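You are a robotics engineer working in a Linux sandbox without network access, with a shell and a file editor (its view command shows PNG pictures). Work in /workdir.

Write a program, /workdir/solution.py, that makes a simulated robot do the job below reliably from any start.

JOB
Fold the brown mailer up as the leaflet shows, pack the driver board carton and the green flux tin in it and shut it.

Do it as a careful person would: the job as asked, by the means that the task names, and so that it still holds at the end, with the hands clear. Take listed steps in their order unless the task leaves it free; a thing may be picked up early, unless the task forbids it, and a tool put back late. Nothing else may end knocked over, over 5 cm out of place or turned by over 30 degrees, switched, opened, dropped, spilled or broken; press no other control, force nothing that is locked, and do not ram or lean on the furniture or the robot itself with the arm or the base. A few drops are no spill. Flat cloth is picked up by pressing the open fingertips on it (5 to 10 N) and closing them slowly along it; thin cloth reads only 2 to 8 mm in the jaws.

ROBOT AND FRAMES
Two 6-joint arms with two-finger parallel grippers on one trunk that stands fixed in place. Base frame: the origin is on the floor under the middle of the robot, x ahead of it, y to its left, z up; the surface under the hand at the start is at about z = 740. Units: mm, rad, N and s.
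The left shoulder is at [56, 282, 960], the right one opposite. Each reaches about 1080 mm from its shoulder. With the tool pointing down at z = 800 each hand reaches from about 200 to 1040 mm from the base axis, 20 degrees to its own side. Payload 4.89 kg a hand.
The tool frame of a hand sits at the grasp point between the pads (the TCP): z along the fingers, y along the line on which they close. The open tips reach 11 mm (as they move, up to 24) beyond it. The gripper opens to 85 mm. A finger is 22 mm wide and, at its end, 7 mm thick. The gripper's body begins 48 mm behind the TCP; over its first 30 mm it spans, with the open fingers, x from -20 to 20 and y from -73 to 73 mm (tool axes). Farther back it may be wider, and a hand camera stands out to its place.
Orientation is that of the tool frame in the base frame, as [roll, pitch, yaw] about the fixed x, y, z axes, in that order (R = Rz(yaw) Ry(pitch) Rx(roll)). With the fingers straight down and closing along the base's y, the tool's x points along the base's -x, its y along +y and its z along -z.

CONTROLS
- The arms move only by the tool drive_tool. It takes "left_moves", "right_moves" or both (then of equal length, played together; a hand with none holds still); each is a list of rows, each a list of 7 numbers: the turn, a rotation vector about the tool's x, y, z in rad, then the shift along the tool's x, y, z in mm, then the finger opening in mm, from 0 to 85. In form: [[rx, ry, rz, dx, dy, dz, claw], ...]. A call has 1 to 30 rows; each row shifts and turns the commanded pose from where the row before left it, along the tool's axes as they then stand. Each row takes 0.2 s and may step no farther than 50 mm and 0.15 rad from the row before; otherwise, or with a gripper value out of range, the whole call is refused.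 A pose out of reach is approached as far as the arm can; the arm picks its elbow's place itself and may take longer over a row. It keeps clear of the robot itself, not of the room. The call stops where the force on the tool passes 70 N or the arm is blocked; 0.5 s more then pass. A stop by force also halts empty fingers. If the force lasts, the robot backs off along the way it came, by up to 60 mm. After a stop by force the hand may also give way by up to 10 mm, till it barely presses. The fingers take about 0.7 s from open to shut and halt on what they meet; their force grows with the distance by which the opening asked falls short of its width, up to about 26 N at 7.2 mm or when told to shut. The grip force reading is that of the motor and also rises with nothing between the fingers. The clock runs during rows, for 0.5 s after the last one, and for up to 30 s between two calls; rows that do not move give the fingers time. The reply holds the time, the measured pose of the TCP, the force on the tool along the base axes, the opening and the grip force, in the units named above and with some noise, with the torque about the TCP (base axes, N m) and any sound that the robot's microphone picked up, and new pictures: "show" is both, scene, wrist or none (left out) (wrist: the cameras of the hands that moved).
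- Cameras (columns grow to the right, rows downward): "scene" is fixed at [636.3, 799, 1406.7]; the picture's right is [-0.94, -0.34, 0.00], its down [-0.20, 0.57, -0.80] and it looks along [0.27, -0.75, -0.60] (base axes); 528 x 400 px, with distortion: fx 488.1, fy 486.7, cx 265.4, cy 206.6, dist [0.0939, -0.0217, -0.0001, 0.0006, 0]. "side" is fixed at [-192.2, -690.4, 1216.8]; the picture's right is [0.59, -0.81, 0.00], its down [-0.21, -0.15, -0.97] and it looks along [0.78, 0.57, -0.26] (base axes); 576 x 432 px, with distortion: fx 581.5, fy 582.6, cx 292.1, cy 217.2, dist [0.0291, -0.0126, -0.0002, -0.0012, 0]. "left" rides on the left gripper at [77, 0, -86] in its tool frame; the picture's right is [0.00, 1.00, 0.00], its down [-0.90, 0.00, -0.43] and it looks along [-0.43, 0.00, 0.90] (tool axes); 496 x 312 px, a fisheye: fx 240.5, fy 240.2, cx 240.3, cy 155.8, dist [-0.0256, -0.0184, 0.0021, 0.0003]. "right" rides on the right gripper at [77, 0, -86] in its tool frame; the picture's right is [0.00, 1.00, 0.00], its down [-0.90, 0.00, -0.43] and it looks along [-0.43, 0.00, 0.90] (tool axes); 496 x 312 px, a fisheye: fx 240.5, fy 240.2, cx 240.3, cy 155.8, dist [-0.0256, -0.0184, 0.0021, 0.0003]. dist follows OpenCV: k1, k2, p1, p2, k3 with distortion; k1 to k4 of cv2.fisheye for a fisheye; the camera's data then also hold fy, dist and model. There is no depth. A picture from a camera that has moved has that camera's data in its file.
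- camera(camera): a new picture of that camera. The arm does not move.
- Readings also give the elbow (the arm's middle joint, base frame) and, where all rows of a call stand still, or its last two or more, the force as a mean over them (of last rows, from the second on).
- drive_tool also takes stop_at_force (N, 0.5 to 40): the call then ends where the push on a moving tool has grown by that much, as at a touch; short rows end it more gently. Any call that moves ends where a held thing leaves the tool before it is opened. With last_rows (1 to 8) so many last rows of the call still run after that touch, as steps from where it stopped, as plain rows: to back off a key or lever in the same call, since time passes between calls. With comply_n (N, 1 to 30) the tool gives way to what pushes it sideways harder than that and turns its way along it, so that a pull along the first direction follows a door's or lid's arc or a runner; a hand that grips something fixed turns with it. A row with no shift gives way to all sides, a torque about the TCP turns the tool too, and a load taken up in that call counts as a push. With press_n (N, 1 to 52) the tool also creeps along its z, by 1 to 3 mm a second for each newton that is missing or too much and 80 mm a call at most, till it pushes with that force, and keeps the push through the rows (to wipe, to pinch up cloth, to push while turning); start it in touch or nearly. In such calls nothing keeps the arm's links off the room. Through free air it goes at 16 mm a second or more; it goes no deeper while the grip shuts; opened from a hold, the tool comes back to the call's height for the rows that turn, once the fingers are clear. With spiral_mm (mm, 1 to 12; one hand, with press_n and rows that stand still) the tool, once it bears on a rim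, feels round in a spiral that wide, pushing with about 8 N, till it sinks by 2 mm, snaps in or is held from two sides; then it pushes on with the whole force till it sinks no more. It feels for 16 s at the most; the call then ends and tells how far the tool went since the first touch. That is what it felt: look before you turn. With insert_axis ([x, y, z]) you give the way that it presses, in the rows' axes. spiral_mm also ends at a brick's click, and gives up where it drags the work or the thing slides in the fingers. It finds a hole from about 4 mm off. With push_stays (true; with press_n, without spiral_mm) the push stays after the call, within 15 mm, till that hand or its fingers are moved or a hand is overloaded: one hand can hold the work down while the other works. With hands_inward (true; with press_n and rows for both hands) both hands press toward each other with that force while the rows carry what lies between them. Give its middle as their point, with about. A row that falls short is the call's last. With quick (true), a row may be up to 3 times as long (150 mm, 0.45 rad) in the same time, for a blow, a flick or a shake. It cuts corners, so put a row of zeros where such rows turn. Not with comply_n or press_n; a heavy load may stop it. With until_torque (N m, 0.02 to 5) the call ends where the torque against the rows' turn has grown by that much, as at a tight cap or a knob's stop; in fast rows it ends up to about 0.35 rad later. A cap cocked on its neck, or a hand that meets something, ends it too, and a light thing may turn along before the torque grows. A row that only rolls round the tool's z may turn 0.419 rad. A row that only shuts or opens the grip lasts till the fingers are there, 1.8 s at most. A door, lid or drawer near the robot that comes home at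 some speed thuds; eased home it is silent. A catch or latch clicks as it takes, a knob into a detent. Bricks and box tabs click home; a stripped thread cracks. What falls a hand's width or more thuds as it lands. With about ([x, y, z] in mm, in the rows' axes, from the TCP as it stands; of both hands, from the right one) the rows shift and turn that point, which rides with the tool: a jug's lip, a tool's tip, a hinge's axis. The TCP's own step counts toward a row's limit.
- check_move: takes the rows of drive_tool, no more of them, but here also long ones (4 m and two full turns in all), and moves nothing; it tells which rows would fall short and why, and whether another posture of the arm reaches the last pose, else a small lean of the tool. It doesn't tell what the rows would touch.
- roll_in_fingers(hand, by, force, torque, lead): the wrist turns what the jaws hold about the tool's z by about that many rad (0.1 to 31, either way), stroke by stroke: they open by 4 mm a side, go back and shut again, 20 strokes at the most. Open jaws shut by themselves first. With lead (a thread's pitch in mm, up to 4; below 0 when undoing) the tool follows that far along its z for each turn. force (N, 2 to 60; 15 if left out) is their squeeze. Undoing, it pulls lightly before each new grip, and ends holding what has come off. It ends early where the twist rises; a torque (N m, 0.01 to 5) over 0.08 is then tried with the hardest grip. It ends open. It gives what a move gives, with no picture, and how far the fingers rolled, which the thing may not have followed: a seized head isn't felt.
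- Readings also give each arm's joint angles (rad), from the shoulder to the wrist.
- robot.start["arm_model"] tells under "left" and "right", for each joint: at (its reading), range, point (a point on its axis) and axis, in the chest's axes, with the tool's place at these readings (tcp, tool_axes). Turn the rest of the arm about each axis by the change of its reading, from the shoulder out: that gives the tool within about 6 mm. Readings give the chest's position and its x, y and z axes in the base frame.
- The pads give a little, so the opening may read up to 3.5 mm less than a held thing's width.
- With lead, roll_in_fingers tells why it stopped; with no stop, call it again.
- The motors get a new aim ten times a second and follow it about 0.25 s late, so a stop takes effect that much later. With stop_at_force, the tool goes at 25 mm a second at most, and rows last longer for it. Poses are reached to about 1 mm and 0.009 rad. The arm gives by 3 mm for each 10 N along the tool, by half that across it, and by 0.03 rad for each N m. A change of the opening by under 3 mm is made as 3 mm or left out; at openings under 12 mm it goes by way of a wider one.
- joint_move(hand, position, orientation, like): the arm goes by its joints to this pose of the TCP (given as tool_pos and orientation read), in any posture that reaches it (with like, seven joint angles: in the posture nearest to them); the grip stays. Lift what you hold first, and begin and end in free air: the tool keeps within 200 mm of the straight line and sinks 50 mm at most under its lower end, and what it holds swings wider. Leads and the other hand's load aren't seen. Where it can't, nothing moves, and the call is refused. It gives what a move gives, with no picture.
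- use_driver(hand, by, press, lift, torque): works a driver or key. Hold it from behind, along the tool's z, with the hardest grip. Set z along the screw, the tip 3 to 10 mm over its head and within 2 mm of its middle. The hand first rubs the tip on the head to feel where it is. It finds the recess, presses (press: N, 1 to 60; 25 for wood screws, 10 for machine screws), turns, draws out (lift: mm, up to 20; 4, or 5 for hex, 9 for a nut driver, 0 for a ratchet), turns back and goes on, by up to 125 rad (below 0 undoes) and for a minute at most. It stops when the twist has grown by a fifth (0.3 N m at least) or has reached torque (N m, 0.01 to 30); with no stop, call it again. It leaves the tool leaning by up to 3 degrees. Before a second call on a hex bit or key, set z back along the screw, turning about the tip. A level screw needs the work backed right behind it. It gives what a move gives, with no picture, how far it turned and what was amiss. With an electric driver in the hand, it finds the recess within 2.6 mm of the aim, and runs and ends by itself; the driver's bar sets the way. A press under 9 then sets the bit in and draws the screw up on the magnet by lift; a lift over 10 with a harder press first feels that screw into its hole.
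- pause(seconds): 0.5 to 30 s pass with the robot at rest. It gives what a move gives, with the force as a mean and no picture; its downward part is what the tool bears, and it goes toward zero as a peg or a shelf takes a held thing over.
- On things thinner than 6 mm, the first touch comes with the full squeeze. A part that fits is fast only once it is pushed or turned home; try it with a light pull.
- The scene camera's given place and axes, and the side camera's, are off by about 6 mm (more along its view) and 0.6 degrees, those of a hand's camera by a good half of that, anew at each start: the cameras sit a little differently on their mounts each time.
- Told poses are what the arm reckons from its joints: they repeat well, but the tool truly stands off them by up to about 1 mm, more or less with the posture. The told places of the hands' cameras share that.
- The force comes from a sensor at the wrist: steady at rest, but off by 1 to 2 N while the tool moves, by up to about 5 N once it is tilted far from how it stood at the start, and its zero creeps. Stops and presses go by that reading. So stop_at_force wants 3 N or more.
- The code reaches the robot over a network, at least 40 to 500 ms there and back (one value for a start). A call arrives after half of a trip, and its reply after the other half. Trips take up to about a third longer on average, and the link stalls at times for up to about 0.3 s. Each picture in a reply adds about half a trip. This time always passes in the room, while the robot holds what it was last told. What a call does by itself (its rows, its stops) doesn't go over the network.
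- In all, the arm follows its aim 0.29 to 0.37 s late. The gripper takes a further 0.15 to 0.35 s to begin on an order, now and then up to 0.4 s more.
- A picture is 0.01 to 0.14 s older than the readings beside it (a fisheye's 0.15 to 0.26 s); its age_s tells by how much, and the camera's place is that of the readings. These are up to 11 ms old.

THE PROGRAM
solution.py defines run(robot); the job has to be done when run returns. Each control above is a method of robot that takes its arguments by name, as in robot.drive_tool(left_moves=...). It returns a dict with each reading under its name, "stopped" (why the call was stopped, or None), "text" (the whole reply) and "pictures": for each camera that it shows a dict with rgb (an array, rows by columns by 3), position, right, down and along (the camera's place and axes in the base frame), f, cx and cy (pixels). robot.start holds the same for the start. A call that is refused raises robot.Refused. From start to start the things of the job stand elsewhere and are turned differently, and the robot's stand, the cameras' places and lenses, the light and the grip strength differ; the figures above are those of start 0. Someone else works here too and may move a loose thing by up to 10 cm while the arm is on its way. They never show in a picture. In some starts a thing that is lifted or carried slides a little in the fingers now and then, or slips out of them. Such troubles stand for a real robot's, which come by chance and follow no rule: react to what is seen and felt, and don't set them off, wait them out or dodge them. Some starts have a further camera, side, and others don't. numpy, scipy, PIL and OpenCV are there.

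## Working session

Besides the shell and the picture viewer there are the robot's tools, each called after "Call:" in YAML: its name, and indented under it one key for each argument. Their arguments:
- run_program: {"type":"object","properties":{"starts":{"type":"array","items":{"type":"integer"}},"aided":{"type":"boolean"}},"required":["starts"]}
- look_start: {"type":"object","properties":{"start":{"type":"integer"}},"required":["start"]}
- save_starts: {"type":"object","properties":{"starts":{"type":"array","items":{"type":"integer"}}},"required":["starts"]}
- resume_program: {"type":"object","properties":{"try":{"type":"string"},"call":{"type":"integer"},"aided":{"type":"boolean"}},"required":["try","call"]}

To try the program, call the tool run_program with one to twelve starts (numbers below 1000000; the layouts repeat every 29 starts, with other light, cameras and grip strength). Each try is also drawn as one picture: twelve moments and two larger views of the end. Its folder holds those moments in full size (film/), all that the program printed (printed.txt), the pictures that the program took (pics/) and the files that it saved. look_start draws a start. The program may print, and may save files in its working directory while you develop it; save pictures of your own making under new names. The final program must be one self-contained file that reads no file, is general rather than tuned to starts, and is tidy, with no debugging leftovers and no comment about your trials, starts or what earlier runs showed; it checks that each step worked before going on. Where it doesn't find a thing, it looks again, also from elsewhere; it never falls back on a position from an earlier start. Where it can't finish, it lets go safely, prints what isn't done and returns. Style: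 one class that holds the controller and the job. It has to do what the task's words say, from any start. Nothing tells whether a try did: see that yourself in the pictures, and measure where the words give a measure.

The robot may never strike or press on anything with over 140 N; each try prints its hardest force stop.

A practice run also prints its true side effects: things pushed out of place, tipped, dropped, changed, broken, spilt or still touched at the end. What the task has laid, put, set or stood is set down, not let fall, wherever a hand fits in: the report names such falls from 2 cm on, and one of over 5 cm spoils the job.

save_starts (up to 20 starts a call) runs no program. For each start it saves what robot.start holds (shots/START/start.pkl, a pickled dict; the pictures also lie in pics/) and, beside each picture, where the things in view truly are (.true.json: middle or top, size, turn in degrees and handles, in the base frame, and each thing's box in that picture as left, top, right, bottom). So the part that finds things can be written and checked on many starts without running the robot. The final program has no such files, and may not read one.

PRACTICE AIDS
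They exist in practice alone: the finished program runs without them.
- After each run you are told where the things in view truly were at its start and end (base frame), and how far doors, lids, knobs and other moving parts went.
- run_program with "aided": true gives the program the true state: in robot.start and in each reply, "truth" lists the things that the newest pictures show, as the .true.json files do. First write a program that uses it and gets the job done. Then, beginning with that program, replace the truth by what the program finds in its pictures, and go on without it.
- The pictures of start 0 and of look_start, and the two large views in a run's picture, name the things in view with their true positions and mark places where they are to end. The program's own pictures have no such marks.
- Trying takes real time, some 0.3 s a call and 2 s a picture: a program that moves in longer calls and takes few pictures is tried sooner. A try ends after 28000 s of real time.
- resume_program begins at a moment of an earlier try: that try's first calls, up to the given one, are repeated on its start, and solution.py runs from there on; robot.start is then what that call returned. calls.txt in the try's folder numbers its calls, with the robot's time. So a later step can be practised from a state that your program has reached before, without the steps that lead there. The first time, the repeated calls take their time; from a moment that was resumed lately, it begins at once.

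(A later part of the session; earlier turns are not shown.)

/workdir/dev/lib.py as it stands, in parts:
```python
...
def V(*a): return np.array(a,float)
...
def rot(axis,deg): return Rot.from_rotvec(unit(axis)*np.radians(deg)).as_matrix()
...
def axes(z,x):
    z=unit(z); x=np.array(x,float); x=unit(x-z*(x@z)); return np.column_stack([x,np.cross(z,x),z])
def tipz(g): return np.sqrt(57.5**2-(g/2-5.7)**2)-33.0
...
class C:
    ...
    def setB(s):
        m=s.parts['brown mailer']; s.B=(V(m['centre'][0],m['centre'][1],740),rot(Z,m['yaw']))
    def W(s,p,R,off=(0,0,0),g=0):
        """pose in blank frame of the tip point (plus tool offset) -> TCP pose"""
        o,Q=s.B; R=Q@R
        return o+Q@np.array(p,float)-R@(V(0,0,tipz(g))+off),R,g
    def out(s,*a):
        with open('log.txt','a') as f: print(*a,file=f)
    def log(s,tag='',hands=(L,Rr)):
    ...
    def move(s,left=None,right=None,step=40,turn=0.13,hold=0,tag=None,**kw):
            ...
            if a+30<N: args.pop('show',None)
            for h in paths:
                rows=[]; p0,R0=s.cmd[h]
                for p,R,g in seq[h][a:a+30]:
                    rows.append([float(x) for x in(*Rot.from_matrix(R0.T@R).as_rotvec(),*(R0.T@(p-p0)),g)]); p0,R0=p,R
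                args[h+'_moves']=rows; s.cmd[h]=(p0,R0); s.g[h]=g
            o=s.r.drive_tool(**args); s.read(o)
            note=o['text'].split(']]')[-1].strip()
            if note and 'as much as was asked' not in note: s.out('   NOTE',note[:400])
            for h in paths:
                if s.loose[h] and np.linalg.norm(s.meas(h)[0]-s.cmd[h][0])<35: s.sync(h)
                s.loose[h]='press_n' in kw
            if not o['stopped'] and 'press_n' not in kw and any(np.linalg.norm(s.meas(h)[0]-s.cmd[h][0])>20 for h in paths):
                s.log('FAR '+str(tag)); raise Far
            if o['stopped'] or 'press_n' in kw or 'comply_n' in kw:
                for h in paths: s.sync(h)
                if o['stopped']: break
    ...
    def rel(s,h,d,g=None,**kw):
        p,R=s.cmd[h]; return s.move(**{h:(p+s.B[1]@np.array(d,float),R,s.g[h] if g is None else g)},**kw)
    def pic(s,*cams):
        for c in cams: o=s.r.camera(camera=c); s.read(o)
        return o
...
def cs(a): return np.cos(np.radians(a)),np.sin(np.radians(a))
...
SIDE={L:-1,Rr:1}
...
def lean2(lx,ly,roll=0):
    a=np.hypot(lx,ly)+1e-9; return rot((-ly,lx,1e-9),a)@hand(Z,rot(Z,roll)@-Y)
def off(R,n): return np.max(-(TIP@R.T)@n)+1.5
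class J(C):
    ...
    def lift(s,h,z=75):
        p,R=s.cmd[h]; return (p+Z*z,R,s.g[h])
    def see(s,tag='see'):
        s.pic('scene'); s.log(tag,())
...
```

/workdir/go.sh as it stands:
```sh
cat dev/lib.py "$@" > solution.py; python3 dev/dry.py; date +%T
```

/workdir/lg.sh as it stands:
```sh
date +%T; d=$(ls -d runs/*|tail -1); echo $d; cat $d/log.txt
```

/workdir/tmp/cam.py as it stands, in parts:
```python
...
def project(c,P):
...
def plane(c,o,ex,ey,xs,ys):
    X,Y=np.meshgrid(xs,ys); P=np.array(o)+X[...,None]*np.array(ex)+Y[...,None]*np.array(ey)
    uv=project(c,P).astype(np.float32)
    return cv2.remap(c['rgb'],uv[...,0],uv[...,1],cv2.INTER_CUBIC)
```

```bash
cd /workdir; ./lg.sh | cut -c1-170
```

```text
13:16:13
runs/032_start3
[press] 5s L(-0.1 19.9 2.5)g0F(-1.9 -5.9 20.1) RF(-1 -0 -1) |box(0 0 1)0 
[] 5s LF(-2 -6 20) RF(-1 -0 -1) |box(0 0 1)0 
[(-60, 0) 5 15] 9s L(-58.0 21.0 2.5)g0F(4.9 -1.1 13.1) RF(-1 -0 0) |box(-32 4 1)-1 
[see] 9s LF(5 -1 13) RF(-1 -0 0) |box(-32 4 1)-1 
[] 9s LF(5 -1 13) RF(-1 -0 0) |box(-32 4 1)-1 
[(60, 0) 15 15] 11s L(29.6 17.3 2.6)g0F(-5.2 1.3 13.0) RF(0 -0 -0) |box(32 2 1)1 
[see] 11s LF(-5 1 13) RF(0 -0 -0) |box(32 2 1)1 
[] 11s LF(-5 1 13) RF(0 -0 -0) |box(32 2 1)1 
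   NOTE stops so far: 1, the hardest at 70 N
stopped in row 5 (left hand): the force on the tool passed its limit at 70 N (the readings are from after the stop); the commanded pose is now the measured one
[(-60, 0) 15 30] 13s L(-36.6 16.2 2.8)g0F(-0.2 -1.3 4.1) RF(-1 -0 0) STOP row 5 (left hand): the force on the tool passed its limit at 70 N (th |box(-22 2 1)-1 low=1
[see] 13s LF(-0 -1 4) RF(-1 -0 0) STOP row 5 (left hand): the force on the tool passed its limit at 70 N (th |box(-22 2 1)-1 low=1
[] 13s LF(-0 -1 4) RF(-1 -0 0) STOP row 5 (left hand): the force on the tool passed its limit at 70 N (th |box(-22 3 1)-1 low=1
   NOTE stops so far: 1, the hardest at 70 N
[(60, 0) 15 6] 16s L(45.7 13.8 2.7)g0F(-2.7 -1.0 6.7) RF(-1 -0 -0) |box(28 2 1)2 
[see] 16s LF(-3 -1 7) RF(-1 -0 -0) |box(28 2 1)2 
[] 16s LF(-3 -1 7) RF(-1 -0 -0) |box(28 2 1)2 
   NOTE stops so far: 1, the hardest at 70 N
[(0, -40) 10 15] 18s L(18.7 -26.4 2.5)g0F(0.3 5.5 15.1) RF(-0 -1 -0) |box(0 -22 1)-1 
[see] 18s LF(0 5 15) RF(-0 -1 -0) |box(0 -22 1)-1 
[] 18s LF(0 5 15) RF(-0 -1 -0) |box(0 -22 1)-1 
   NOTE stops so far: 1, the hardest at 70 N
[(0, -40) 5 15] 22s L(18.2 -44.1 2.4)g0F(0.0 5.8 13.3) RF(-0 0 -0) |box(1 -22 1)0 
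[see] 22s LF(0 6 13) RF(-0 0 -0) |box(1 -22 1)0 
   NOTE stops so far: 1, the hardest at 70 N
[see] 23s LF(-0 0 -0) RF(-1 -1 -0) |box(1 -22 2)0 
   NOTE stops so far: 1, the hardest at 70 N
   NOTE stops so far: 1, the hardest at 70 N
[both] 28s L(-180.0 0.3 4.2)g0F(-3.3 -3.8 14.2) R(179.2 0.7 3.7)g0F(2.5 -4.7 14.2) |box(0 0 2)0 
   NOTE stops so far: 1, the hardest at 70 N
[rot30] 33s L(-178.5 5.7 4.3)g0F(-2.9 8.5 19.8) R(179.4 1.3 3.7)g0F(0.3 -5.0 12.8) |box(2 5 2)-9 
[see] 33s LF(-3 9 20) RF(0 -5 13) |box(2 5 2)-9 
   NOTE stops so far: 1, the hardest at 70 N
[rot0] 36s L(-179.1 -6.1 4.3)g0F(0.0 -4.5 12.6) R(177.9 5.9 3.8)g0F(-0.5 8.6 19.4) |box(-1 0 2)2 riw=1 rwt=-1
[see] 36s LF(0 -5 13) RF(-1 9 19) |box(-1 0 2)2 riw=1 rwt=-1
   NOTE stops so far: 1, the hardest at 70 N
[see] 38s LF(-0 1 0) RF(-2 -0 -1) |box(-1 -1 2)1 
   NOTE stops so far: 1, the hardest at 70 N
[corner] 42s L(-164.8 -74.6 1.3)g0F(0.1 0.1 -0.2) R(165.1 74.8 1.0)g0F(-0.7 -0.1 -0.4) |box(0 0 2)0 
   NOTE stops so far: 1, the hardest at 70 N
[edge] 46s L(-164.9 -75.2 2.7)g0e(0 -0 2)F(2.0 -1.5 5.9) R(165.0 75.7 2.2)g0e(-0 1 2)F(0.0 0.6 1.0) |box(-6 6 2)21 
[see] 46s LF(2 -2 6) RF(0 1 1) |box(-6 6 2)21 
   NOTE stops so far: 1, the hardest at 70 N
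[see] 47s LF(-0 1 -0) RF(0 -0 -1) |box(-6 6 2)21 
```

```bash
cd /workdir; sed -i "s/if note and 'as much as was asked' not in note:/if note and 'as much as was asked' not in note and ('stops so far' not in note or o['stopped']):/" dev/lib.py; cat > dev/e6.py <<'E'
def run(robot):
    s=J(robot); s.setB()
    def keep(R,n=12): return dict(press_n=n,push_stays=True,insert_axis=[float(x) for x in R.T@-Z])
    for name,R,g in(('y30',lean2(0,-30),0),('x30',lean2(-30,0),0),('y50',lean2(0,-50),0),('xy25',lean2(-25,-25),0),('open',lean2(0,0),60),('open y25',lean2(0,-25),60),('open x15',lean2(-15,0),40)):
        s.pic('scene'); s.setB(); z=3+off(R,Z)+g/2*abs(R[2,1])+1
        s.move(left=[s.W([0,20,40+z],R,g=g),s.W([0,20,z],R,g=g)],hold=2); s.rel(L,[0,0,0],hold=3,**keep(R))
        for d in((-40,0),(40,0),(0,-30)) if name in('y30','x30','y50','xy25') else ((-40,0),(40,0)):
            s.pic('scene'); s.setB(); s.rel(L,[*d,0],step=10,hold=2,**keep(R)); s.pic('scene'); s.log(f'{name} {d}',())
        s.rel(L,[0,0,30])
    s.see(); s.setB(); o,Q=s.B
    RL=RR=lean2(0,0,90); RL=lean2(0,0,-90)
    A,B=V(-160,-75,0),V(160,75,0)
    s.move(left=[s.W(A+Z*45,RL),s.W(A+Z*4,RL)],right=[s.W(B+Z*145,lean2(0,0)),s.W(B+Z*4,RR)])
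    s.move(left=s.W(A+Z*1,RL),right=s.W(B+Z*1,RR),hold=4,press_n=7,push_stays=True,tag='corner')
    P={L:[],Rr:[]}; z={h:(s.cmd[h][0]+s.cmd[h][1][:,2]*tipz(0))[2]-740 for h in P}
    for b in np.linspace(0,-40,13)[1:]:
        s.B=(o,Q@rot(Z,b)); P[L].append(s.W(A+Z*z[L],RL)); P[Rr].append(s.W(B+Z*z[Rr],RR))
    s.move(**P,press_n=7,push_stays=True,hold=2,tag='edge'); s.see()
    s.move(left=s.lift(L,40),right=s.lift(Rr,40)); s.see()
E
./go.sh dev/e6.py; python3 dev/dry.py 715 204 -89
```

```text
dry ok 43 calls 79 s
13:18:04
dry ok 43 calls 79 s
```

Call:
run_program:
  starts: [3]
  aided: true

```text
start 3: the program ran to its end; ended at 99 s after 89 calls; force stops 1, the hardest at 70 N; side effects: none; picture: runs/033_start3/film.png
truly, at the start (base frame, mm): brown mailer middle [785.0, 204.0, 741.0], turned -89.0 degrees; driver board carton middle [734.0, -98.0, 748.0], turned -85.0 degrees; brown mailer inside top [789.0, 204.0, 743.0], turned -89.0 degrees; green flux tin middle [921.0, -22.0, 748.0], turned -5.0 degrees; duster middle [749.0, -226.0, 757.0], its own corners [[815.0, -136.0, 741.0], [849.0, -231.0, 746.0], [680.0, -238.0, 749.0], [695.0, -149.0, 741.0]], 25% lying open; brown mailer left front ear middle [699.0, 318.0, 741.0], turned to -0.0 degrees (shut 90.0, open 0.0); brown mailer front wall middle [699.0, 204.0, 741.0], turned to 0.0 degrees (shut 90.0, open 0.0); brown mailer left outer wall middle [783.0, 327.0, 741.0], turned to -0.0 degrees (shut 90.0, open 0.0); brown mailer left wall top middle [783.0, 359.0, 741.0], turned to 0.0 degrees (shut 90.0, open 0.0); brown mailer left inner wall middle [783.0, 391.0, 741.0], turned to 0.0 degrees (shut 90.0, open 0.0); brown mailer right inner wall middle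 [787.0, 18.0, 741.0], turned to 0.0 degrees (shut 90.0, open 0.0); brown mailer right front ear middle [702.0, 89.0, 741.0], turned to -0.0 degrees (shut 90.0, open 0.0); brown mailer right wall top middle [786.0, 50.0, 741.0], turned to 0.0 degrees (shut 90.0, open 0.0); green wax stick middle [940.0, -190.0, 775.0], turned -90.0 degrees; brown mailer left back ear middle [868.0, 320.0, 741.0], turned to 0.0 degrees (shut 90.0, open 0.0); blue polishing block middle [940.0, -260.0, 766.0], turned -90.0 degrees
truly, at the end (base frame, mm): brown mailer middle [725.0, 188.0, 742.0], turned -104.0 degrees; driver board carton middle [734.0, -98.0, 748.0], turned -85.0 degrees; brown mailer inside top [729.0, 187.0, 743.0], turned -104.0 degrees; green flux tin middle [921.0, -22.0, 748.0], turned -5.0 degrees; brown mailer left front ear middle [670.0, 320.0, 742.0], turned to 0.0 degrees (shut 90.0, open 0.0); brown mailer right back ear middle [780.0, 57.0, 742.0], turned to 0.1 degrees (shut 90.0, open 0.0); brown mailer left wall top middle [762.0, 339.0, 742.0], turned to -0.0 degrees (shut 90.0, open 0.0); brown mailer left inner wall middle [769.0, 370.0, 742.0], turned to 0.0 degrees (shut 90.0, open 0.0); brown mailer right wall top middle [689.0, 38.0, 742.0], turned to -0.0 degrees (shut 90.0, open 0.0); brown mailer right inner wall middle [682.0, 7.0, 742.0], turned to 0.0 degrees (shut 90.0, open 0.0); brown mailer left outer wall middle [754.0, 308.0, 742.0], turned to -0.0 degrees (shut 90.0, open 0.0); brown mailer right outer wall middle [697.0, 69.0, 742.0], turned to 0.0 degrees (shut 90.0, open 0.0); brown mailer right lid wing middle [867.0, 48.0, 742.0], turned to 0.4 degrees (shut 90.0, open 0.0); brown mailer left back ear middle [834.0, 280.0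, 742.0], turned to 0.1 degrees (shut 90.0, open 0.0); brown mailer right front ear middle [617.0, 96.0, 742.0], turned to 0.0 degrees (shut 90.0, open 0.0); brown mailer front wall middle [643.0, 208.0, 742.0], turned to 0.3 degrees (shut 90.0, open 0.0)
truly, parts that move: brown mailer left front ear turns from 90 (shut) to 0 (open) degrees: -0 at the start, -0 to -0 on the way, 0 at the end; brown mailer front wall turns from 90 (shut) to 0 (open) degrees: 0 at the start, 0 to 0.3 on the way, 0.3 at the end; brown mailer left outer wall turns from 90 (shut) to 0 (open) degrees: -0 at the start, -0 to 0.9 on the way, -0 at the end; brown mailer left wall top turns from 90 (shut) to 0 (open) degrees: 0 at the start, 0 to 0 on the way, -0 at the end; brown mailer left inner wall turns from 90 (shut) to 0 (open) degrees: 0 at the start, 0 to 0 on the way, 0 at the end; brown mailer right inner wall turns from 90 (shut) to 0 (open) degrees: 0 at the start, 0 to 0 on the way, 0 at the end; brown mailer right front ear turns from 90 (shut) to 0 (open) degrees: -0 at the start, -0 to 0.1 on the way, 0 at the end; brown mailer right wall top turns from 90 (shut) to 0 (open) degrees: 0 at the start, 0 to 0 on the way, -0 at the end
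```

```bash
cd /workdir; ./lg.sh | cut -c1-150
```

```text
13:23:17
runs/033_start3
[y30 (-40, 0)] 8s LF(2 -1 11) RF(0 -0 -1) |box(-25 2 1)-1 
[y30 (40, 0)] 10s LF(-5 -1 10) RF(0 -1 -1) |box(24 4 1)1 
[y30 (0, -30)] 13s LF(-2 2 12) RF(-0 -0 -1) |box(1 -19 1)0 
[x30 (-40, 0)] 21s LF(6 0 12) RF(-0 -0 -0) |box(-27 1 1)-1 
[x30 (40, 0)] 23s LF(-4 3 11) RF(-0 0 -0) |box(31 3 1)1 
[x30 (0, -30)] 26s LF(-0 5 10) RF(0 0 -1) |box(3 -20 1)0 
[y50 (-40, 0)] 34s LF(0 -1 11) RF(-1 0 -0) |box(-26 2 1)0 
[y50 (40, 0)] 37s LF(-6 -1 9) RF(-1 -0 -0) |box(25 2 1)0 
[y50 (0, -30)] 39s LF(-3 4 14) RF(-1 -0 -1) |box(2 -21 1)1 
[xy25 (-40, 0)] 47s LF(4 0 13) RF(-0 0 -1) |box(-26 1 1)-1 
[xy25 (40, 0)] 50s LF(-5 -1 12) RF(-1 0 -1) |box(30 2 1)1 
[xy25 (0, -30)] 52s LF(-2 5 11) RF(-1 0 -1) |box(1 -22 1)0 
[open (-40, 0)] 61s LF(5 -1 11) RF(-1 -0 -0) |box(-19 2 1)-1 
[open (40, 0)] 63s LF(-4 -0 12) RF(-1 -0 -0) |box(17 1 1)0 low=1
   NOTE stopped in row 1 (left hand): the held thing left the tool; the commanded pose is now the measured one
[open y25 (-40, 0)] 71s LF(1 -1 10) RF(-0 -0 -1) |box(-23 1 1)-1 
[open y25 (40, 0)] 74s LF(-5 -1 11) RF(-0 -1 -1) |box(21 -0 1)1 low=1
   NOTE stopped in row 1 (left hand): the held thing left the tool; the commanded pose is now the measured one
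[open x15 (-40, 0)] 82s LF(4 -0 12) RF(-0 -0 -1) |box(-15 1 1)-1 
[open x15 (40, 0)] 86s LF(-0 3 9) RF(-1 -0 -0) |box(20 2 1)0 
   NOTE stopped in row 1 (left hand): the held thing left the tool; the commanded pose is now the measured one
[see] 87s LF(1 1 0) RF(-1 -1 0) STOP row 1 (left hand): the held thing left the tool; the commanded pose i |box(20 2 2)0 
[corner] 95s L(-160.0 -75.0 -0.3)g0F(0.1 -1.7 7.0) R(159.7 75.3 -0.7)g0F(0.5 -2.1 6.8) |box(0 0 2)0 
   NOTE stops so far: 1, the hardest at 70 N
stopped in row 8 (left hand): the force on the tool passed its limit at 70 N (the readings are from after the stop); the commanded pose is now the mea
[edge] 98s L(-122.5 -128.4 -0.1)g0F(0.7 -0.2 2.0) R(122.0 129.4 -0.7)g0F(-0.3 -1.2 -0.3) STOP row 8 (left hand): the force on the tool passed its limi
[see] 98s LF(1 -0 2) RF(-0 -1 -0) STOP row 8 (left hand): the force on the tool passed its limit at 70 N (th |box(-1 -3 2)25 
[see] 99s LF(-1 0 -0) RF(0 -1 -1) |box(-1 -3 2)25 
```

```bash
cd /workdir; cat > dev/e5.py <<'E'
import pickle
EDGE={824:590,710:590,771:640,785:640,805:590,707:590,730:590,797:590,770:590,754:640,851:590,724:640,777:640,758:640,718:590,746:590,738:590,825:640,783:640,810:640,691:590,887:590,756:640,794:590,788:640,731:590}
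def eye(pos,at,head=0,g=85,a=13):
    R=axes(V(*at)-V(*pos),-V(*cs(head),0))@rot(Y,a); return V(*pos)-R@V(77,0,-86),R,g
def run(robot):
    s=J(robot); rec=[]
    def snap(tag,*cams):
        for c in cams:
            o=s.pic(c); rec.append(dict(tag=tag,cam=c,pic=o['pictures'][c],truth=o.get('truth'),o={k:v for k,v in o.items() if k.startswith(('left','right'))}))
        pickle.dump(rec,open('rec.pkl','wb'))
    s.setB(); e=EDGE.get(round(s.B[0][0]),640); Q0=rot(Z,-90)
    RH={h:Q0@lean2(SIDE[h]*15,-15) for h in(L,Rr)}
    tip=lambda h,p,z:(V(p[0],p[1],743+z+off(RH[h],Z)-1.5)-RH[h][:,2]*tipz(0),RH[h],0)
    def stroke(P,step):
        s.move(**{h:[tip(h,P[h][0],60),tip(h,P[h][0],3)] for h in P})
        kw=dict(press_n=10,push_stays=True,insert_axis=[float(x) for x in RH[L].T@-Z]) if len(P)==1 else dict(press_n=10,push_stays=True)
        s.move(**{h:tip(h,P[h][0],0) for h in P},hold=3,**kw)
        s.move(**{h:[(s.cmd[h][0]+V(*(p-P[h][0]),0),RH[h],0) for p in P[h][1:]] for h in P},step=step,hold=2,**kw)
        s.move(**{h:s.lift(h,40) for h in P})
    park=(V(560,-200,900),RH[Rr],0)
    s.move(right=park)
    for it in range(9):
        s.setB(); o,Q=s.B; yaw=np.degrees(np.arctan2(Q[1,0],Q[0,0])); d=(-90-yaw+180)%360-180
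        c=(o+Q@V(0,20,0))[:2]; goal=V(e+130,220) if abs(d)>20 else V(e+63,195); t=goal-c
        if abs(d)<1.1 and abs(t[0])<2 and abs(t[1])<5: break
        if np.linalg.norm(t)>30:
            m=t/0.63; a=c-(m-t)/2; stroke({L:[a,a+m]},8); what=f'shift {t.round()}'
        else:
            w=np.clip(d/0.45,-100,100); m=t/0.63; m*=min(1,20/(np.linalg.norm(m)+1e-9)); n=int(abs(w)/4)+2
            stroke({h:[c-m*.2+m*k-SIDE[h]*110*V(*cs(90+w*(k-.5))) for k in np.linspace(0,1,n)] for h in(L,Rr)},8); what=f'turn {d:.0f} w{w:.0f} t{t.round()}'
        m=V(*goal,740)+[30,0,0]
        s.move(left=eye(m+[-60,0,400],m,0,0),right=park); snap('look',L)
        s.out(it,what,f'-> {s.last["clock"]:.0f}s',end=' '); o1,Q1=s.B; s.setB(); o,Q=s.B
        s.out(((o+Q@V(0,20,0))[:2]-c).round(),round((np.degrees(np.arctan2(Q[1,0],Q[0,0]))-yaw+180)%360-180))
    m=V(e+95,195,740)
    for dp,hd in [((-60,0,400),0),((0,-70,380),90),((-20,0,330),0),((0,70,380),-90)]:
        s.move(left=eye(m+dp,m,hd,0)); snap('cal',L)
    s.log('end')
E
./go.sh dev/e5.py;  for a in "851 157 74" "760 220 92" "740 220 -150"; do python3 dev/dry.py $a; done
```

```text
13:25:07Traceback (most recent call last):
  File "/workdir/dev/dry.py", line 34, in <module>
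    os.chdir('/tmp'); r=Fake(); runpy.run_path('/workdir/solution.py')['run'](r); np.set_printoptions(precision=2); print('dry ok',r.n,'calls',round(r.t),'s')
                                ~~~~~~~~~~~~~~~~~~~~~~~~~~~~~~~~~~~~~~~~~~~~~^^^
  File "/workdir/solution.py", line 276, in run
    s.out(it,what,f'-> {s.last["clock"]:.0f}s',end=' '); o1,Q1=s.B; s.setB(); o,Q=s.B
    ~~~~~^^^^^^^^^^^^^^^^^^^^^^^^^^^^^^^^^^^^^^^^^^^^^^
TypeError: C.out() got an unexpected keyword argument 'end'
Traceback (most recent call last):
  File "/workdir/dev/dry.py", line 34, in <module>
    os.chdir('/tmp'); r=Fake(); runpy.run_path('/workdir/solution.py')['run'](r); np.set_printoptions(precision=2); print('dry ok',r.n,'calls',round(r.t),'s')
                                ~~~~~~~~~~~~~~~~~~~~~~~~~~~~~~~~~~~~~~~~~~~~~^^^
  File "/workdir/solution.py", line 276, in run
    s.out(it,what,f'-> {s.last["clock"]:.0f}s',end=' '); o1,Q1=s.B; s.setB(); o,Q=s.B
    ~~~~~^^^^^^^^^^^^^^^^^^^^^^^^^^^^^^^^^^^^^^^^^^^^^^
TypeError: C.out() got an unexpected keyword argument 'end'
Traceback (most recent call last):
  File "/workdir/dev/dry.py", line 34, in <module>
    os.chdir('/tmp'); r=Fake(); runpy.run_path('/workdir/solution.py')['run'](r); np.set_printoptions(precision=2); print('dry ok',r.n,'calls',round(r.t),'s')
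                                ~~~~~~~~~~~~~~~~~~~~~~~~~~~~~~~~~~~~~~~~~~~~~^^^
  File "/workdir/solution.py", line 276, in run
    s.out(it,what,f'-> {s.last["clock"]:.0f}s',end=' '); o1,Q1=s.B; s.setB(); o,Q=s.B
    ~~~~~^^^^^^^^^^^^^^^^^^^^^^^^^^^^^^^^^^^^^^^^^^^^^^
TypeError: C.out() got an unexpected keyword argument 'end'
Traceback (most recent call last):
  File "/workdir/dev/dry.py", line 34, in <module>
    os.chdir('/tmp'); r=Fake(); runpy.run_path('/workdir/solution.py')['run'](r); np.set_printoptions(precision=2); print('dry ok',r.n,'calls',round(r.t),'s')
                                ~~~~~~~~~~~~~~~~~~~~~~~~~~~~~~~~~~~~~~~~~~~~~^^^
  File "/workdir/solution.py", line 276, in run
    s.out(it,what,f'-> {s.last["clock"]:.0f}s',end=' '); o1,Q1=s.B; s.setB(); o,Q=s.B
    ~~~~~^^^^^^^^^^^^^^^^^^^^^^^^^^^^^^^^^^^^^^^^^^^^^^
TypeError: C.out() got an unexpected keyword argument 'end'
```

```bash
cd /workdir; sed -i "s/,end=' '); o1,Q1=s.B;/);/" dev/e5.py; ./go.sh dev/e5.py;  for a in "851 157 74" "790 220 92" "760 220 -150"; do python3 dev/dry.py $a; done
```

```text
dry ok 50 calls 94 s
13:25:24
dry ok 50 calls 131 s
dry ok 50 calls 147 s
dry ok 50 calls 145 s
```

Call:
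run_program:
  starts: [22,18,20]
  aided: true

```text
start 22: the program ran to its end; ended at 148 s after 67 calls; force stops 1, the hardest at 70 N; side effects: none; picture: runs/034_start22/film.png
truly, at the start (base frame, mm): brown mailer middle [887.0, 91.0, 741.0], turned 92.0 degrees; driver board carton middle [703.0, -114.0, 748.0], turned 145.0 degrees; brown mailer inside top [883.0, 91.0, 743.0], turned 92.0 degrees; green flux tin middle [824.0, -215.0, 748.0], turned 50.0 degrees; duster middle [700.0, -326.0, 757.0], its own corners [[765.0, -236.0, 741.0], [800.0, -331.0, 746.0], [630.0, -338.0, 749.0], [645.0, -249.0, 741.0]], 25% lying open; green wax stick middle [890.0, -290.0, 775.0], turned -90.0 degrees; blue polishing block middle [890.0, -360.0, 766.0], turned -90.0 degrees; brown mailer right lid wing middle [713.0, 188.0, 741.0], turned to 0.0 degrees (shut 90.0, open 0.0); brown mailer right back ear middle [799.0, 202.0, 741.0], turned to 0.0 degrees (shut 90.0, open 0.0); dusting brush middle [950.0, -250.0, 776.0], turned -90.0 degrees; brown mailer right inner wall middle [880.0, 277.0, 741.0], turned to 0.0 degrees (shut 90.0, open 0.0); brown mailer left lid wing middle [721.0, -19.0, 741.0], turned to 0.0 degrees (shut 90.0, open 0.0); orange oil bottle middle [955.0, -320.0, 780.0], turned -90.0 degrees; brown mailer right wall top middle [881.0, 246.0, 741.0], turned to 0.0 degrees (shut 90.0, open 0.0); metal polish bottle middle [955.0, -390.0, 781.0], turned -90.0 degrees; brown mailer right outer wall middle [883.0, 213.0, 741.0], turned to -0.0 degrees (shut 90.0, open 0.0)
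truly, at the end (base frame, mm): brown mailer middle [627.0, 195.0, 742.0], turned -89.0 degrees; driver board carton middle [703.0, -114.0, 748.0], turned 145.0 degrees; brown mailer inside top [631.0, 195.0, 743.0], turned -89.0 degrees; green flux tin middle [824.0, -215.0, 748.0], turned 50.0 degrees; duster middle [700.0, -326.0, 757.0], its own corners [[765.0, -236.0, 741.0], [800.0, -331.0, 746.0], [630.0, -338.0, 749.0], [645.0, -249.0, 741.0]], 25% lying open; brown mailer right inner wall middle [631.0, 8.0, 742.0], turned to -0.0 degrees (shut 90.0, open 0.0); brown mailer back wall middle [713.0, 197.0, 742.0], turned to 0.0 degrees (shut 90.0, open 0.0); brown mailer right wall top middle [630.0, 40.0, 742.0], turned to 0.8 degrees (shut 90.0, open 0.0); brown mailer lid middle [797.0, 198.0, 742.0], turned to -0.0 degrees (shut 90.0, open 0.0); brown mailer right back ear middle [714.0, 82.0, 742.0], turned to 0.1 degrees (shut 90.0, open 0.0); brown mailer left back ear middle [709.0, 312.0, 742.0], turned to 0.3 degrees (shut 90.0, open 0.0); brown mailer right outer wall middle [630.0, 73.0, 742.0], turned to -0.0 degrees (shut 90.0, open 0.0); brown mailer right front ear middle [545.0, 79.0, 742.0], turned to 0.4 degrees (shut 90.0, open 0.0); brown mailer left outer wall middle [625.0, 318.0, 742.0], turned to -0.0 degrees (shut 90.0, open 0.0); brown mailer front wall middle [542.0, 193.0, 742.0], turned to 0.2 degrees (shut 90.0, open 0.0); brown mailer right lid wing middle [800.0, 95.0, 742.0], turned to 1.1 degrees (shut 90.0, open 0.0)
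truly, parts that move: brown mailer right lid wing turns from 90 (shut) to 0 (open) degrees: 0 at the start, 0 to 1.3 on the way, 1.1 at the end; brown mailer right back ear turns from 90 (shut) to 0 (open) degrees: 0 at the start, 0 to 1.4 on the way, 0.1 at the end; brown mailer right inner wall turns from 90 (shut) to 0 (open) degrees: 0 at the start, -0.1 to 0 on the way, -0 at the end; brown mailer left lid wing turns from 90 (shut) to 0 (open) degrees: 0 at the start, 0 to 1.2 on the way, 1.1 at the end; brown mailer right wall top turns from 90 (shut) to 0 (open) degrees: 0 at the start, -0.1 to 0.8 on the way, 0.8 at the end; brown mailer right outer wall turns from 90 (shut) to 0 (open) degrees: -0 at the start, -0 to 0.6 on the way, -0 at the end; brown mailer tuck flap turns from 90 (shut) to 0 (open) degrees: -0 at the start, -0 to 0.1 on the way, 0.1 at the end; brown mailer left back ear turns from 90 (shut) to 0 (open) degrees: 0 at the start, 0 to 1.4 on the way, 0.3 at the end

start 18: the program ran to its end; ended at 53 s after 27 calls; force stops 0; side effects: none; picture: runs/034_start18/film.png
truly, at the start (base frame, mm): brown mailer middle [797.0, 234.0, 741.0], turned -165.0 degrees; driver board carton middle [799.0, -185.0, 748.0], turned -116.0 degrees; brown mailer inside top [798.0, 230.0, 743.0], turned -165.0 degrees; green flux tin middle [899.0, -158.0, 748.0], turned 159.0 degrees; brown mailer right front ear middle [665.0, 287.0, 741.0], turned to -0.0 degrees (shut 90.0, open 0.0); brown mailer right inner wall middle [616.0, 187.0, 741.0], turned to -0.0 degrees (shut 90.0, open 0.0); brown mailer right wall top middle [647.0, 195.0, 741.0], turned to -0.0 degrees (shut 90.0, open 0.0); brown mailer right outer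 wall middle [678.0, 203.0, 741.0], turned to -0.0 degrees (shut 90.0, open 0.0); brown mailer front wall middle [775.0, 317.0, 741.0], turned to 0.0 degrees (shut 90.0, open 0.0); brown mailer right back ear middle [707.0, 124.0, 741.0], turned to 0.0 degrees (shut 90.0, open 0.0); duster middle [749.0, -326.0, 757.0], its own corners [[815.0, -236.0, 741.0], [849.0, -331.0, 746.0], [680.0, -338.0, 749.0], [695.0, -249.0, 741.0]], 25% lying open; brown mailer back wall middle [819.0, 151.0, 741.0], turned to -0.0 degrees (shut 90.0, open 0.0); brown mailer right lid wing middle [740.0, 43.0, 741.0], turned to 0.0 degrees (shut 90.0, open 0.0); brown mailer left front ear middle [887.0, 345.0, 741.0], turned to -0.0 degrees (shut 90.0, open 0.0)
truly, at the end (base frame, mm): brown mailer middle [634.0, 194.0, 741.0], turned -89.0 degrees; driver board carton middle [799.0, -185.0, 748.0], turned -116.0 degrees; brown mailer inside top [638.0, 194.0, 743.0], turned -89.0 degrees; green flux tin middle [899.0, -158.0, 748.0], turned 159.0 degrees; duster middle [749.0, -326.0, 757.0], its own corners [[815.0, -236.0, 741.0], [849.0, -331.0, 746.0], [680.0, -338.0, 749.0], [695.0, -249.0, 741.0]], 25% lying open; brown mailer right inner wall middle [636.0, 8.0, 742.0], turned to -0.0 degrees (shut 90.0, open 0.0); brown mailer back wall middle [719.0, 195.0, 742.0], turned to -0.1 degrees (shut 90.0, open 0.0); brown mailer right wall top middle [636.0, 39.0, 742.0], turned to 0.0 degrees (shut 90.0, open 0.0); brown mailer right back ear middle [719.0, 80.0, 742.0], turned to 0.6 degrees (shut 90.0, open 0.0); brown mailer lid middle [803.0, 196.0, 742.0], turned to -0.0 degrees (shut 90.0, open 0.0); brown mailer left back ear middle [716.0, 310.0, 742.0], turned to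 0.4 degrees (shut 90.0, open 0.0); brown mailer right outer wall middle [635.0, 72.0, 742.0], turned to 0.0 degrees (shut 90.0, open 0.0); brown mailer left outer wall middle [632.0, 317.0, 742.0], turned to 0.0 degrees (shut 90.0, open 0.0); brown mailer front wall middle [548.0, 193.0, 741.0], turned to 0.1 degrees (shut 90.0, open 0.0); brown mailer right front ear middle [551.0, 78.0, 742.0], turned to 0.1 degrees (shut 90.0, open 0.0); brown mailer right lid wing middle [805.0, 93.0, 742.0], turned to 0.7 degrees (shut 90.0, open 0.0)
truly, parts that move: brown mailer right front ear turns from 90 (shut) to 0 (open) degrees: -0 at the start, -0 to 0.1 on the way, 0.1 at the end; brown mailer right inner wall turns from 90 (shut) to 0 (open) degrees: -0 at the start, -0 to -0 on the way, -0 at the end; brown mailer right wall top turns from 90 (shut) to 0 (open) degrees: -0 at the start, -0 to -0 on the way, 0 at the end; brown mailer right outer wall turns from 90 (shut) to 0 (open) degrees: -0 at the start, -2.9 to 0.2 on the way, 0 at the end; brown mailer front wall turns from 90 (shut) to 0 (open) degrees: 0 at the start, 0 to 0.1 on the way, 0.1 at the end; brown mailer right back ear turns from 90 (shut) to 0 (open) degrees: 0 at the start, -6.1 to 0.6 on the way, 0.6 at the end; brown mailer back wall turns from 90 (shut) to 0 (open) degrees: -0 at the start, -0.8 to 1.8 on the way, -0.1 at the end; brown mailer right lid wing turns from 90 (shut) to 0 (open) degrees: 0 at the start, 0 to 0.7 on the way, 0.7 at the end

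start 20: the program ran to its end; ended at 75 s after 39 calls; force stops 0; side effects: none; picture: runs/034_start20/film.png
truly, at the start (base frame, mm): brown mailer middle [810.0, 173.0, 741.0], turned -14.0 degrees; driver board carton middle [762.0, -85.0, 748.0], turned 136.0 degrees; brown mailer inside top [811.0, 177.0, 743.0], turned -14.0 degrees; green flux tin middle [905.0, -69.0, 748.0], turned -160.0 degrees; brown mailer left lid wing middle [752.0, 364.0, 741.0], turned to 0.0 degrees (shut 90.0, open 0.0); brown mailer left back ear middle [720.0, 283.0, 741.0], turned to 0.0 degrees (shut 90.0, open 0.0); brown mailer left inner wall middle [629.0, 219.0, 741.0], turned to -0.0 degrees (shut 90.0, open 0.0); brown mailer left wall top middle [660.0, 211.0, 741.0], turned to -0.0 degrees (shut 90.0, open 0.0); brown mailer left outer wall middle [692.0, 203.0, 741.0], turned to -0.0 degrees (shut 90.0, open 0.0); brown mailer lid middle [852.0, 337.0, 741.0], turned to -0.0 degrees (shut 90.0, open 0.0); brown mailer back wall middle [831.0, 256.0, 741.0], turned to -0.0 degrees (shut 90.0, open 0.0); brown mailer tuck flap middle [872.0, 415.0, 741.0], turned to -0.0 degrees (shut 90.0, open 0.0); duster middle [749.0, -226.0, 757.0], its own corners [[815.0, -136.0, 741.0], [849.0, -231.0, 746.0], [680.0, -238.0, 749.0], [695.0, -149.0, 741.0]], 25% lying open; brown mailer left front ear middle [678.0, 120.0, 741.0], turned to -0.0 degrees (shut 90.0, open 0.0); brown mailer right lid wing middle [952.0, 312.0, 741.0], turned to 0.0 degrees (shut 90.0, open 0.0); brown mailer front wall middle [789.0, 90.0, 741.0], turned to 0.0 degrees (shut 90.0, open 0.0)
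truly, at the end (base frame, mm): brown mailer middle [684.0, 195.0, 742.0], turned -90.0 degrees; driver board carton middle [762.0, -85.0, 748.0], turned 136.0 degrees; brown mailer inside top [688.0, 195.0, 743.0], turned -90.0 degrees; green flux tin middle [905.0, -69.0, 748.0], turned -160.0 degrees; duster middle [749.0, -226.0, 757.0], its own corners [[815.0, -136.0, 741.0], [849.0, -231.0, 746.0], [680.0, -238.0, 749.0], [695.0, -149.0, 741.0]], 25% lying open; brown mailer right inner wall middle [685.0, 9.0, 742.0], turned to 0.0 degrees (shut 90.0, open 0.0); brown mailer back wall middle [769.0, 196.0, 742.0], turned to 0.0 degrees (shut 90.0, open 0.0); brown mailer right back ear middle [769.0, 81.0, 742.0], turned to 0.4 degrees (shut 90.0, open 0.0); brown mailer lid middle [853.0, 197.0, 742.0], turned to -0.0 degrees (shut 90.0, open 0.0); brown mailer right wall top middle [685.0, 41.0, 742.0], turned to 0.4 degrees (shut 90.0, open 0.0); brown mailer left back ear middle [767.0, 311.0, 742.0], turned to 0.2 degrees (shut 90.0, open 0.0); brown mailer right outer wall middle [684.0, 73.0, 742.0], turned to -0.0 degrees (shut 90.0, open 0.0); brown mailer left outer wall middle [683.0, 318.0, 741.0], turned to -0.0 degrees (shut 90.0, open 0.0); brown mailer front wall middle [598.0, 195.0, 742.0], turned to 0.2 degrees (shut 90.0, open 0.0); brown mailer right front ear middle [600.0, 80.0, 742.0], turned to 0.1 degrees (shut 90.0, open 0.0); brown mailer right lid wing middle [855.0, 93.0, 742.0], turned to 0.3 degrees (shut 90.0, open 0.0)
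truly, parts that move: brown mailer left lid wing turns from 90 (shut) to 0 (open) degrees: 0 at the start, 0 to 0.5 on the way, 0.5 at the end; brown mailer left back ear turns from 90 (shut) to 0 (open) degrees: 0 at the start, 0 to 0.2 on the way, 0.2 at the end; brown mailer left inner wall turns from 90 (shut) to 0 (open) degrees: -0 at the start, -0 to -0 on the way, 0 at the end; brown mailer left wall top turns from 90 (shut) to 0 (open) degrees: -0 at the start, -0 to 0.1 on the way, 0.1 at the end; brown mailer left outer wall turns from 90 (shut) to 0 (open) degrees: -0 at the start, -0 to 0.2 on the way, -0 at the end; brown mailer lid turns from 90 (shut) to 0 (open) degrees: -0 at the start, -0 to -0 on the way, -0 at the end; brown mailer back wall turns from 90 (shut) to 0 (open) degrees: -0 at the start, -0 to -0 on the way, 0 at the end; brown mailer tuck flap turns from 90 (shut) to 0 (open) degrees: -0 at the start, -0 to 0.1 on the way, 0 at the end
```

```bash
cd /workdir; for d in runs/034*; do echo $d; cut -c1-170 $d/log.txt | paste - - ; done
```

```text
runs/034_start18
0 shift [-82.   5.] -> 14s	[-81.   5.] 1
1 turn 74 w100 t[-2.  0.] -> 30s	[-34. -14.] 74
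2 shift [-35. -11.] -> 41s	[-34. -12.] 1
[end] 53s L(1.8 51.3 266.2)g0F(-0.1 -0.2 -0.2) R(386.6 -74.8 137.8)g0F(0.1 2.2 -1.6) |box(0 0 1)0 rbe=1 rlW=1	
runs/034_start20
0 shift [-45.  28.] -> 13s	[-44.  27.] -1
1 turn -75 w-100 t[-1.  1.] -> 29s	[-35.  16.] -73
2 shift [-33. -41.] -> 40s	[-29. -43.] 2
3 turn -4 w-9 t[-4.  3.] -> 51s	[-3.  2.] -6
4 turn 2 w4 t[-1.  1.] -> 62s	[0. 1.] 2
[end] 74s L(1.8 51.2 267.4)g0F(0.1 0.4 -0.7) R(388.5 -117.9 139.4)g0e(-0 0 2)F(0.7 0.5 -0.7) |box(0 0 2)0 	
runs/034_start22
0 shift [-147.  130.] -> 20s	[-160.  129.] 4
   NOTE stops so far: 1, the hardest at 70 N	stopped in row 10 (left hand): the force on the tool passed its limit at 70 N (the readings are from after the stop); the commanded pose is now the measured one
1 turn 174 w100 t[13.  1.] -> 31s	[-1.  5.] 14
2 turn 160 w100 t[14. -4.] -> 51s	[-14. -10.] 56
3 turn 104 w100 t[28.  5.] -> 71s	[-15.  -0.] 48
4 shift [43.  6.] -> 82s	[55.  3.] -1
5 turn 57 w100 t[-12.   3.] -> 102s	[-47.  -7.] 73
6 shift [-32. -16.] -> 114s	[-33. -18.] 1
7 turn -17 w-38 t[1. 2.] -> 125s	[-16.   5.] -23
8 turn 6 w13 t[17. -3.] -> 136s	[11. -3.] 7
[end] 148s L(2.4 58.3 268.0)g0F(-0.5 0.3 -0.2) R(387.1 -68.4 138.1)g0F(-0.6 0.4 -0.4) |box(0 0 2)0 rlW=1 rwt=1	
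```

```bash
cd /workdir; cat > tmp/recs.py <<'E'
import pickle,glob,numpy as np,cv2
def load(pat):
    out=[]
    for f in sorted(glob.glob(f'/workdir/runs/{pat}/rec.pkl')):
        for i,r in enumerate(pickle.load(open(f,'rb'))): r['run']=f.split('/')[-2]; r['i']=i; out.append(r)
    return out
def sheet(ims,cols,path='/workdir/tmp/m.png',k=1):
    ims=[cv2.resize(i,None,fx=k,fy=k,interpolation=cv2.INTER_AREA if k<1 else cv2.INTER_CUBIC) for i in ims]
    ims+=[ims[0]*0]*(-len(ims)%cols); cv2.imwrite(path,np.vstack([np.hstack(ims[i:i+cols]) for i in range(0,len(ims),cols)])[...,::-1])
E
python3 - <<'E'
import sys; sys.path.insert(0,'tmp'); from recs import *
a=load('031_start9')[:4]+load('034_start20')[-4:]+load('034_start22')[:1]+load('031_start13')[4:7]
sheet([r['pic']['rgb'] for r in a],4,k=0.85); print([r['tag']+r['cam'] for r in a])
E
```

```text
['nearleft', 'nearright', 'farleft', 'farright', 'calleft', 'calleft', 'calleft', 'calleft', 'lookleft', 'cal0left', 'cal0left', 'cal0left']
```

View /workdir/tmp/m.png

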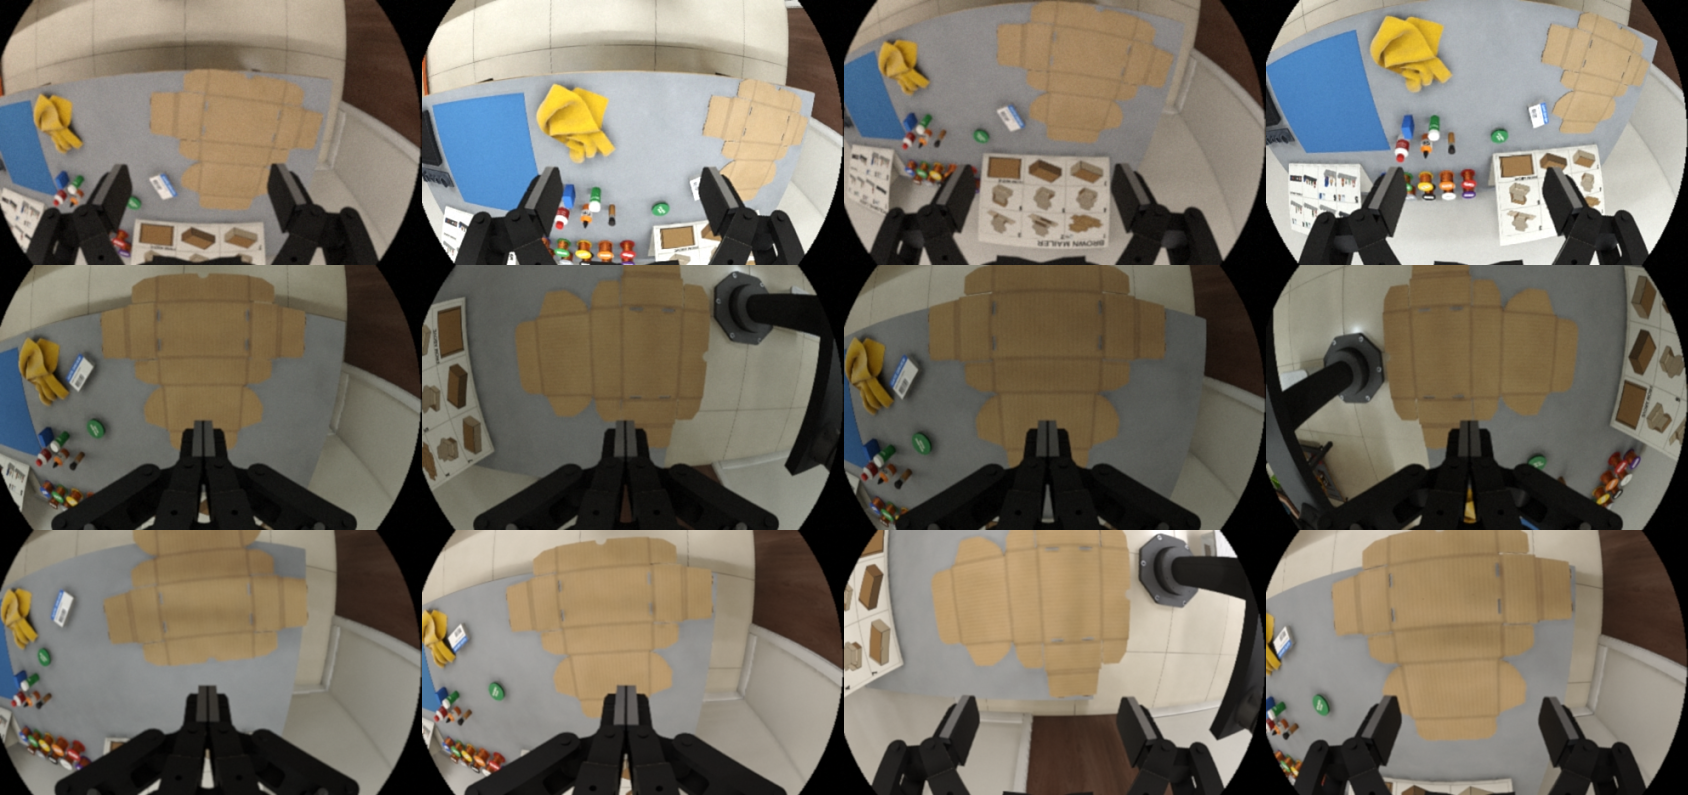

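```bash
cd /workdir; cat > tmp/t5.py <<'E'
import sys,json,pickle; sys.path.insert(0,'tmp'); sys.path.insert(0,'dev')
from recs import *; import cam; from lib import rot,Z
T=json.load(open('tmp/truth.json')); EDGE={s:(T[str(s)].get('duster',{'centre':[749]})['centre'][0]-109)//10*10 for s in range(29)}
def feat(im):
    l=np.log(cv2.GaussianBlur(im.astype(np.float32),(0,0),0.8)+6); return np.dstack([l[...,0]-l[...,2],l[...,1]-(l[...,0]+l[...,2])/2,l.mean(2)])
def at(c,F,P):
    uv=cam.project(c,np.array(P,float)).round().astype(int); ok=(uv[:,0]>20)&(uv[:,0]<476)&(uv[:,1]>0)&(uv[:,1]<195)
    return np.median(F[uv[ok,1],uv[ok,0]],0) if ok.sum()>2 else np.full(3,np.nan)
rows=[]; g=np.random.default_rng(0); crops=[]
for s in range(29):
    d=T[str(s)]; m=d['brown mailer']; Q=rot(Z,m['yaw']); W=lambda P:np.array(P)@Q.T+m['centre']
    for h in('left','right'):
        c=pickle.load(open(f'shots/{s}/start.pkl','rb'))['pictures'][h]; F=feat(c['rgb'])
        t=at(c,F,np.c_[g.uniform(EDGE[s]+10,1000,300),g.uniform(-150,-20,300),np.full(300,740)])
        k=at(c,F,W(g.uniform(-90,90,(200,3))*[1,1,0])); f=at(c,F,np.c_[g.uniform(EDGE[s]-90,EDGE[s]-20,100),g.uniform(-300,-20,100),np.full(100,740)])
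        tin=at(c,F,d['green flux tin']['centre']+g.uniform(-15,15,(50,3))*[1,1,0]+[0,0,9]); ca=at(c,F,d['driver board carton']['centre']+g.uniform(-20,20,(50,3))*[1,1,0]+[0,0,9])
        rows.append(np.r_[t,k-t,f-t,tin-t,ca-t])
        if h=='right':
            for n in('green flux tin','driver board carton'):
                p=d[n]['centre']; r=np.arange(-60,60,1.2); crops.append(cam.plane(c,(p[0],p[1],757),(0,1,0),(1,0,0),r,r))
R=np.array(rows); np.set_printoptions(precision=2,suppress=True,linewidth=200)
print('   table            card           floor            tin            carton')
for q in(0,5,50,95,100): print(q,np.nanpercentile(R,q,0))
for run in('031_start9','034_start20','031_start13','034_start22'):
    for r in load(run)[-5:]:
        F=feat(r['pic']['rgb']); print(run,r['cam'],at(r['pic'],F,np.c_[g.uniform(660,900,300),g.uniform(-60,-30,300),np.full(300,740)]),end=' ')
    print()
sheet(crops[:56],14)
E
python3 tmp/t5.py 2>&1 | sed 's/03[0-9]_start[0-9]* //g'
```

```text
   table            card           floor            tin            carton
0 [-0.12 -0.03  4.65  0.02  0.01 -0.16 -0.28 -0.05 -0.58 -0.69  0.17 -0.56 -0.51 -0.09  0.11]
5 [-0.1  -0.01  4.68  0.03  0.01 -0.14 -0.25 -0.04 -0.56 -0.3   0.21 -0.51 -0.43 -0.06  0.14]
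50 [ 0.03  0.02  4.87  0.53  0.08 -0.08  0.19  0.03 -0.04 -0.06  0.28 -0.15  0.01 -0.01  0.35]
95 [ 0.45  0.06  5.06  0.56  0.09 -0.01  0.29  0.05  0.25 -0.03  0.61  0.08  0.05 -0.    0.44]
100 [ 0.66  0.11  5.08  0.58  0.09  0.08  0.31  0.05  0.28 -0.02  0.64  0.09  0.06  0.    0.5 ]
left [ 0.05 -0.    4.92] left [nan nan nan] left [ 0.05 -0.    4.96] left [nan nan nan] left [ 0.05 -0.    4.91] 
left [0.03 0.03 4.66] left [0.03 0.03 4.7 ] left [nan nan nan] left [0.03 0.03 4.56] left [nan nan nan] 
left [0.02 0.01 5.07] left [nan nan nan] left [0.02 0.01 5.04] left [nan nan nan] left [0.02 0.   5.06] 
left [-0.02  0.01  4.92] left [-0.02  0.01  4.9 ] left [nan nan nan] left [-0.02  0.01  4.91] left [nan nan nan] 
```

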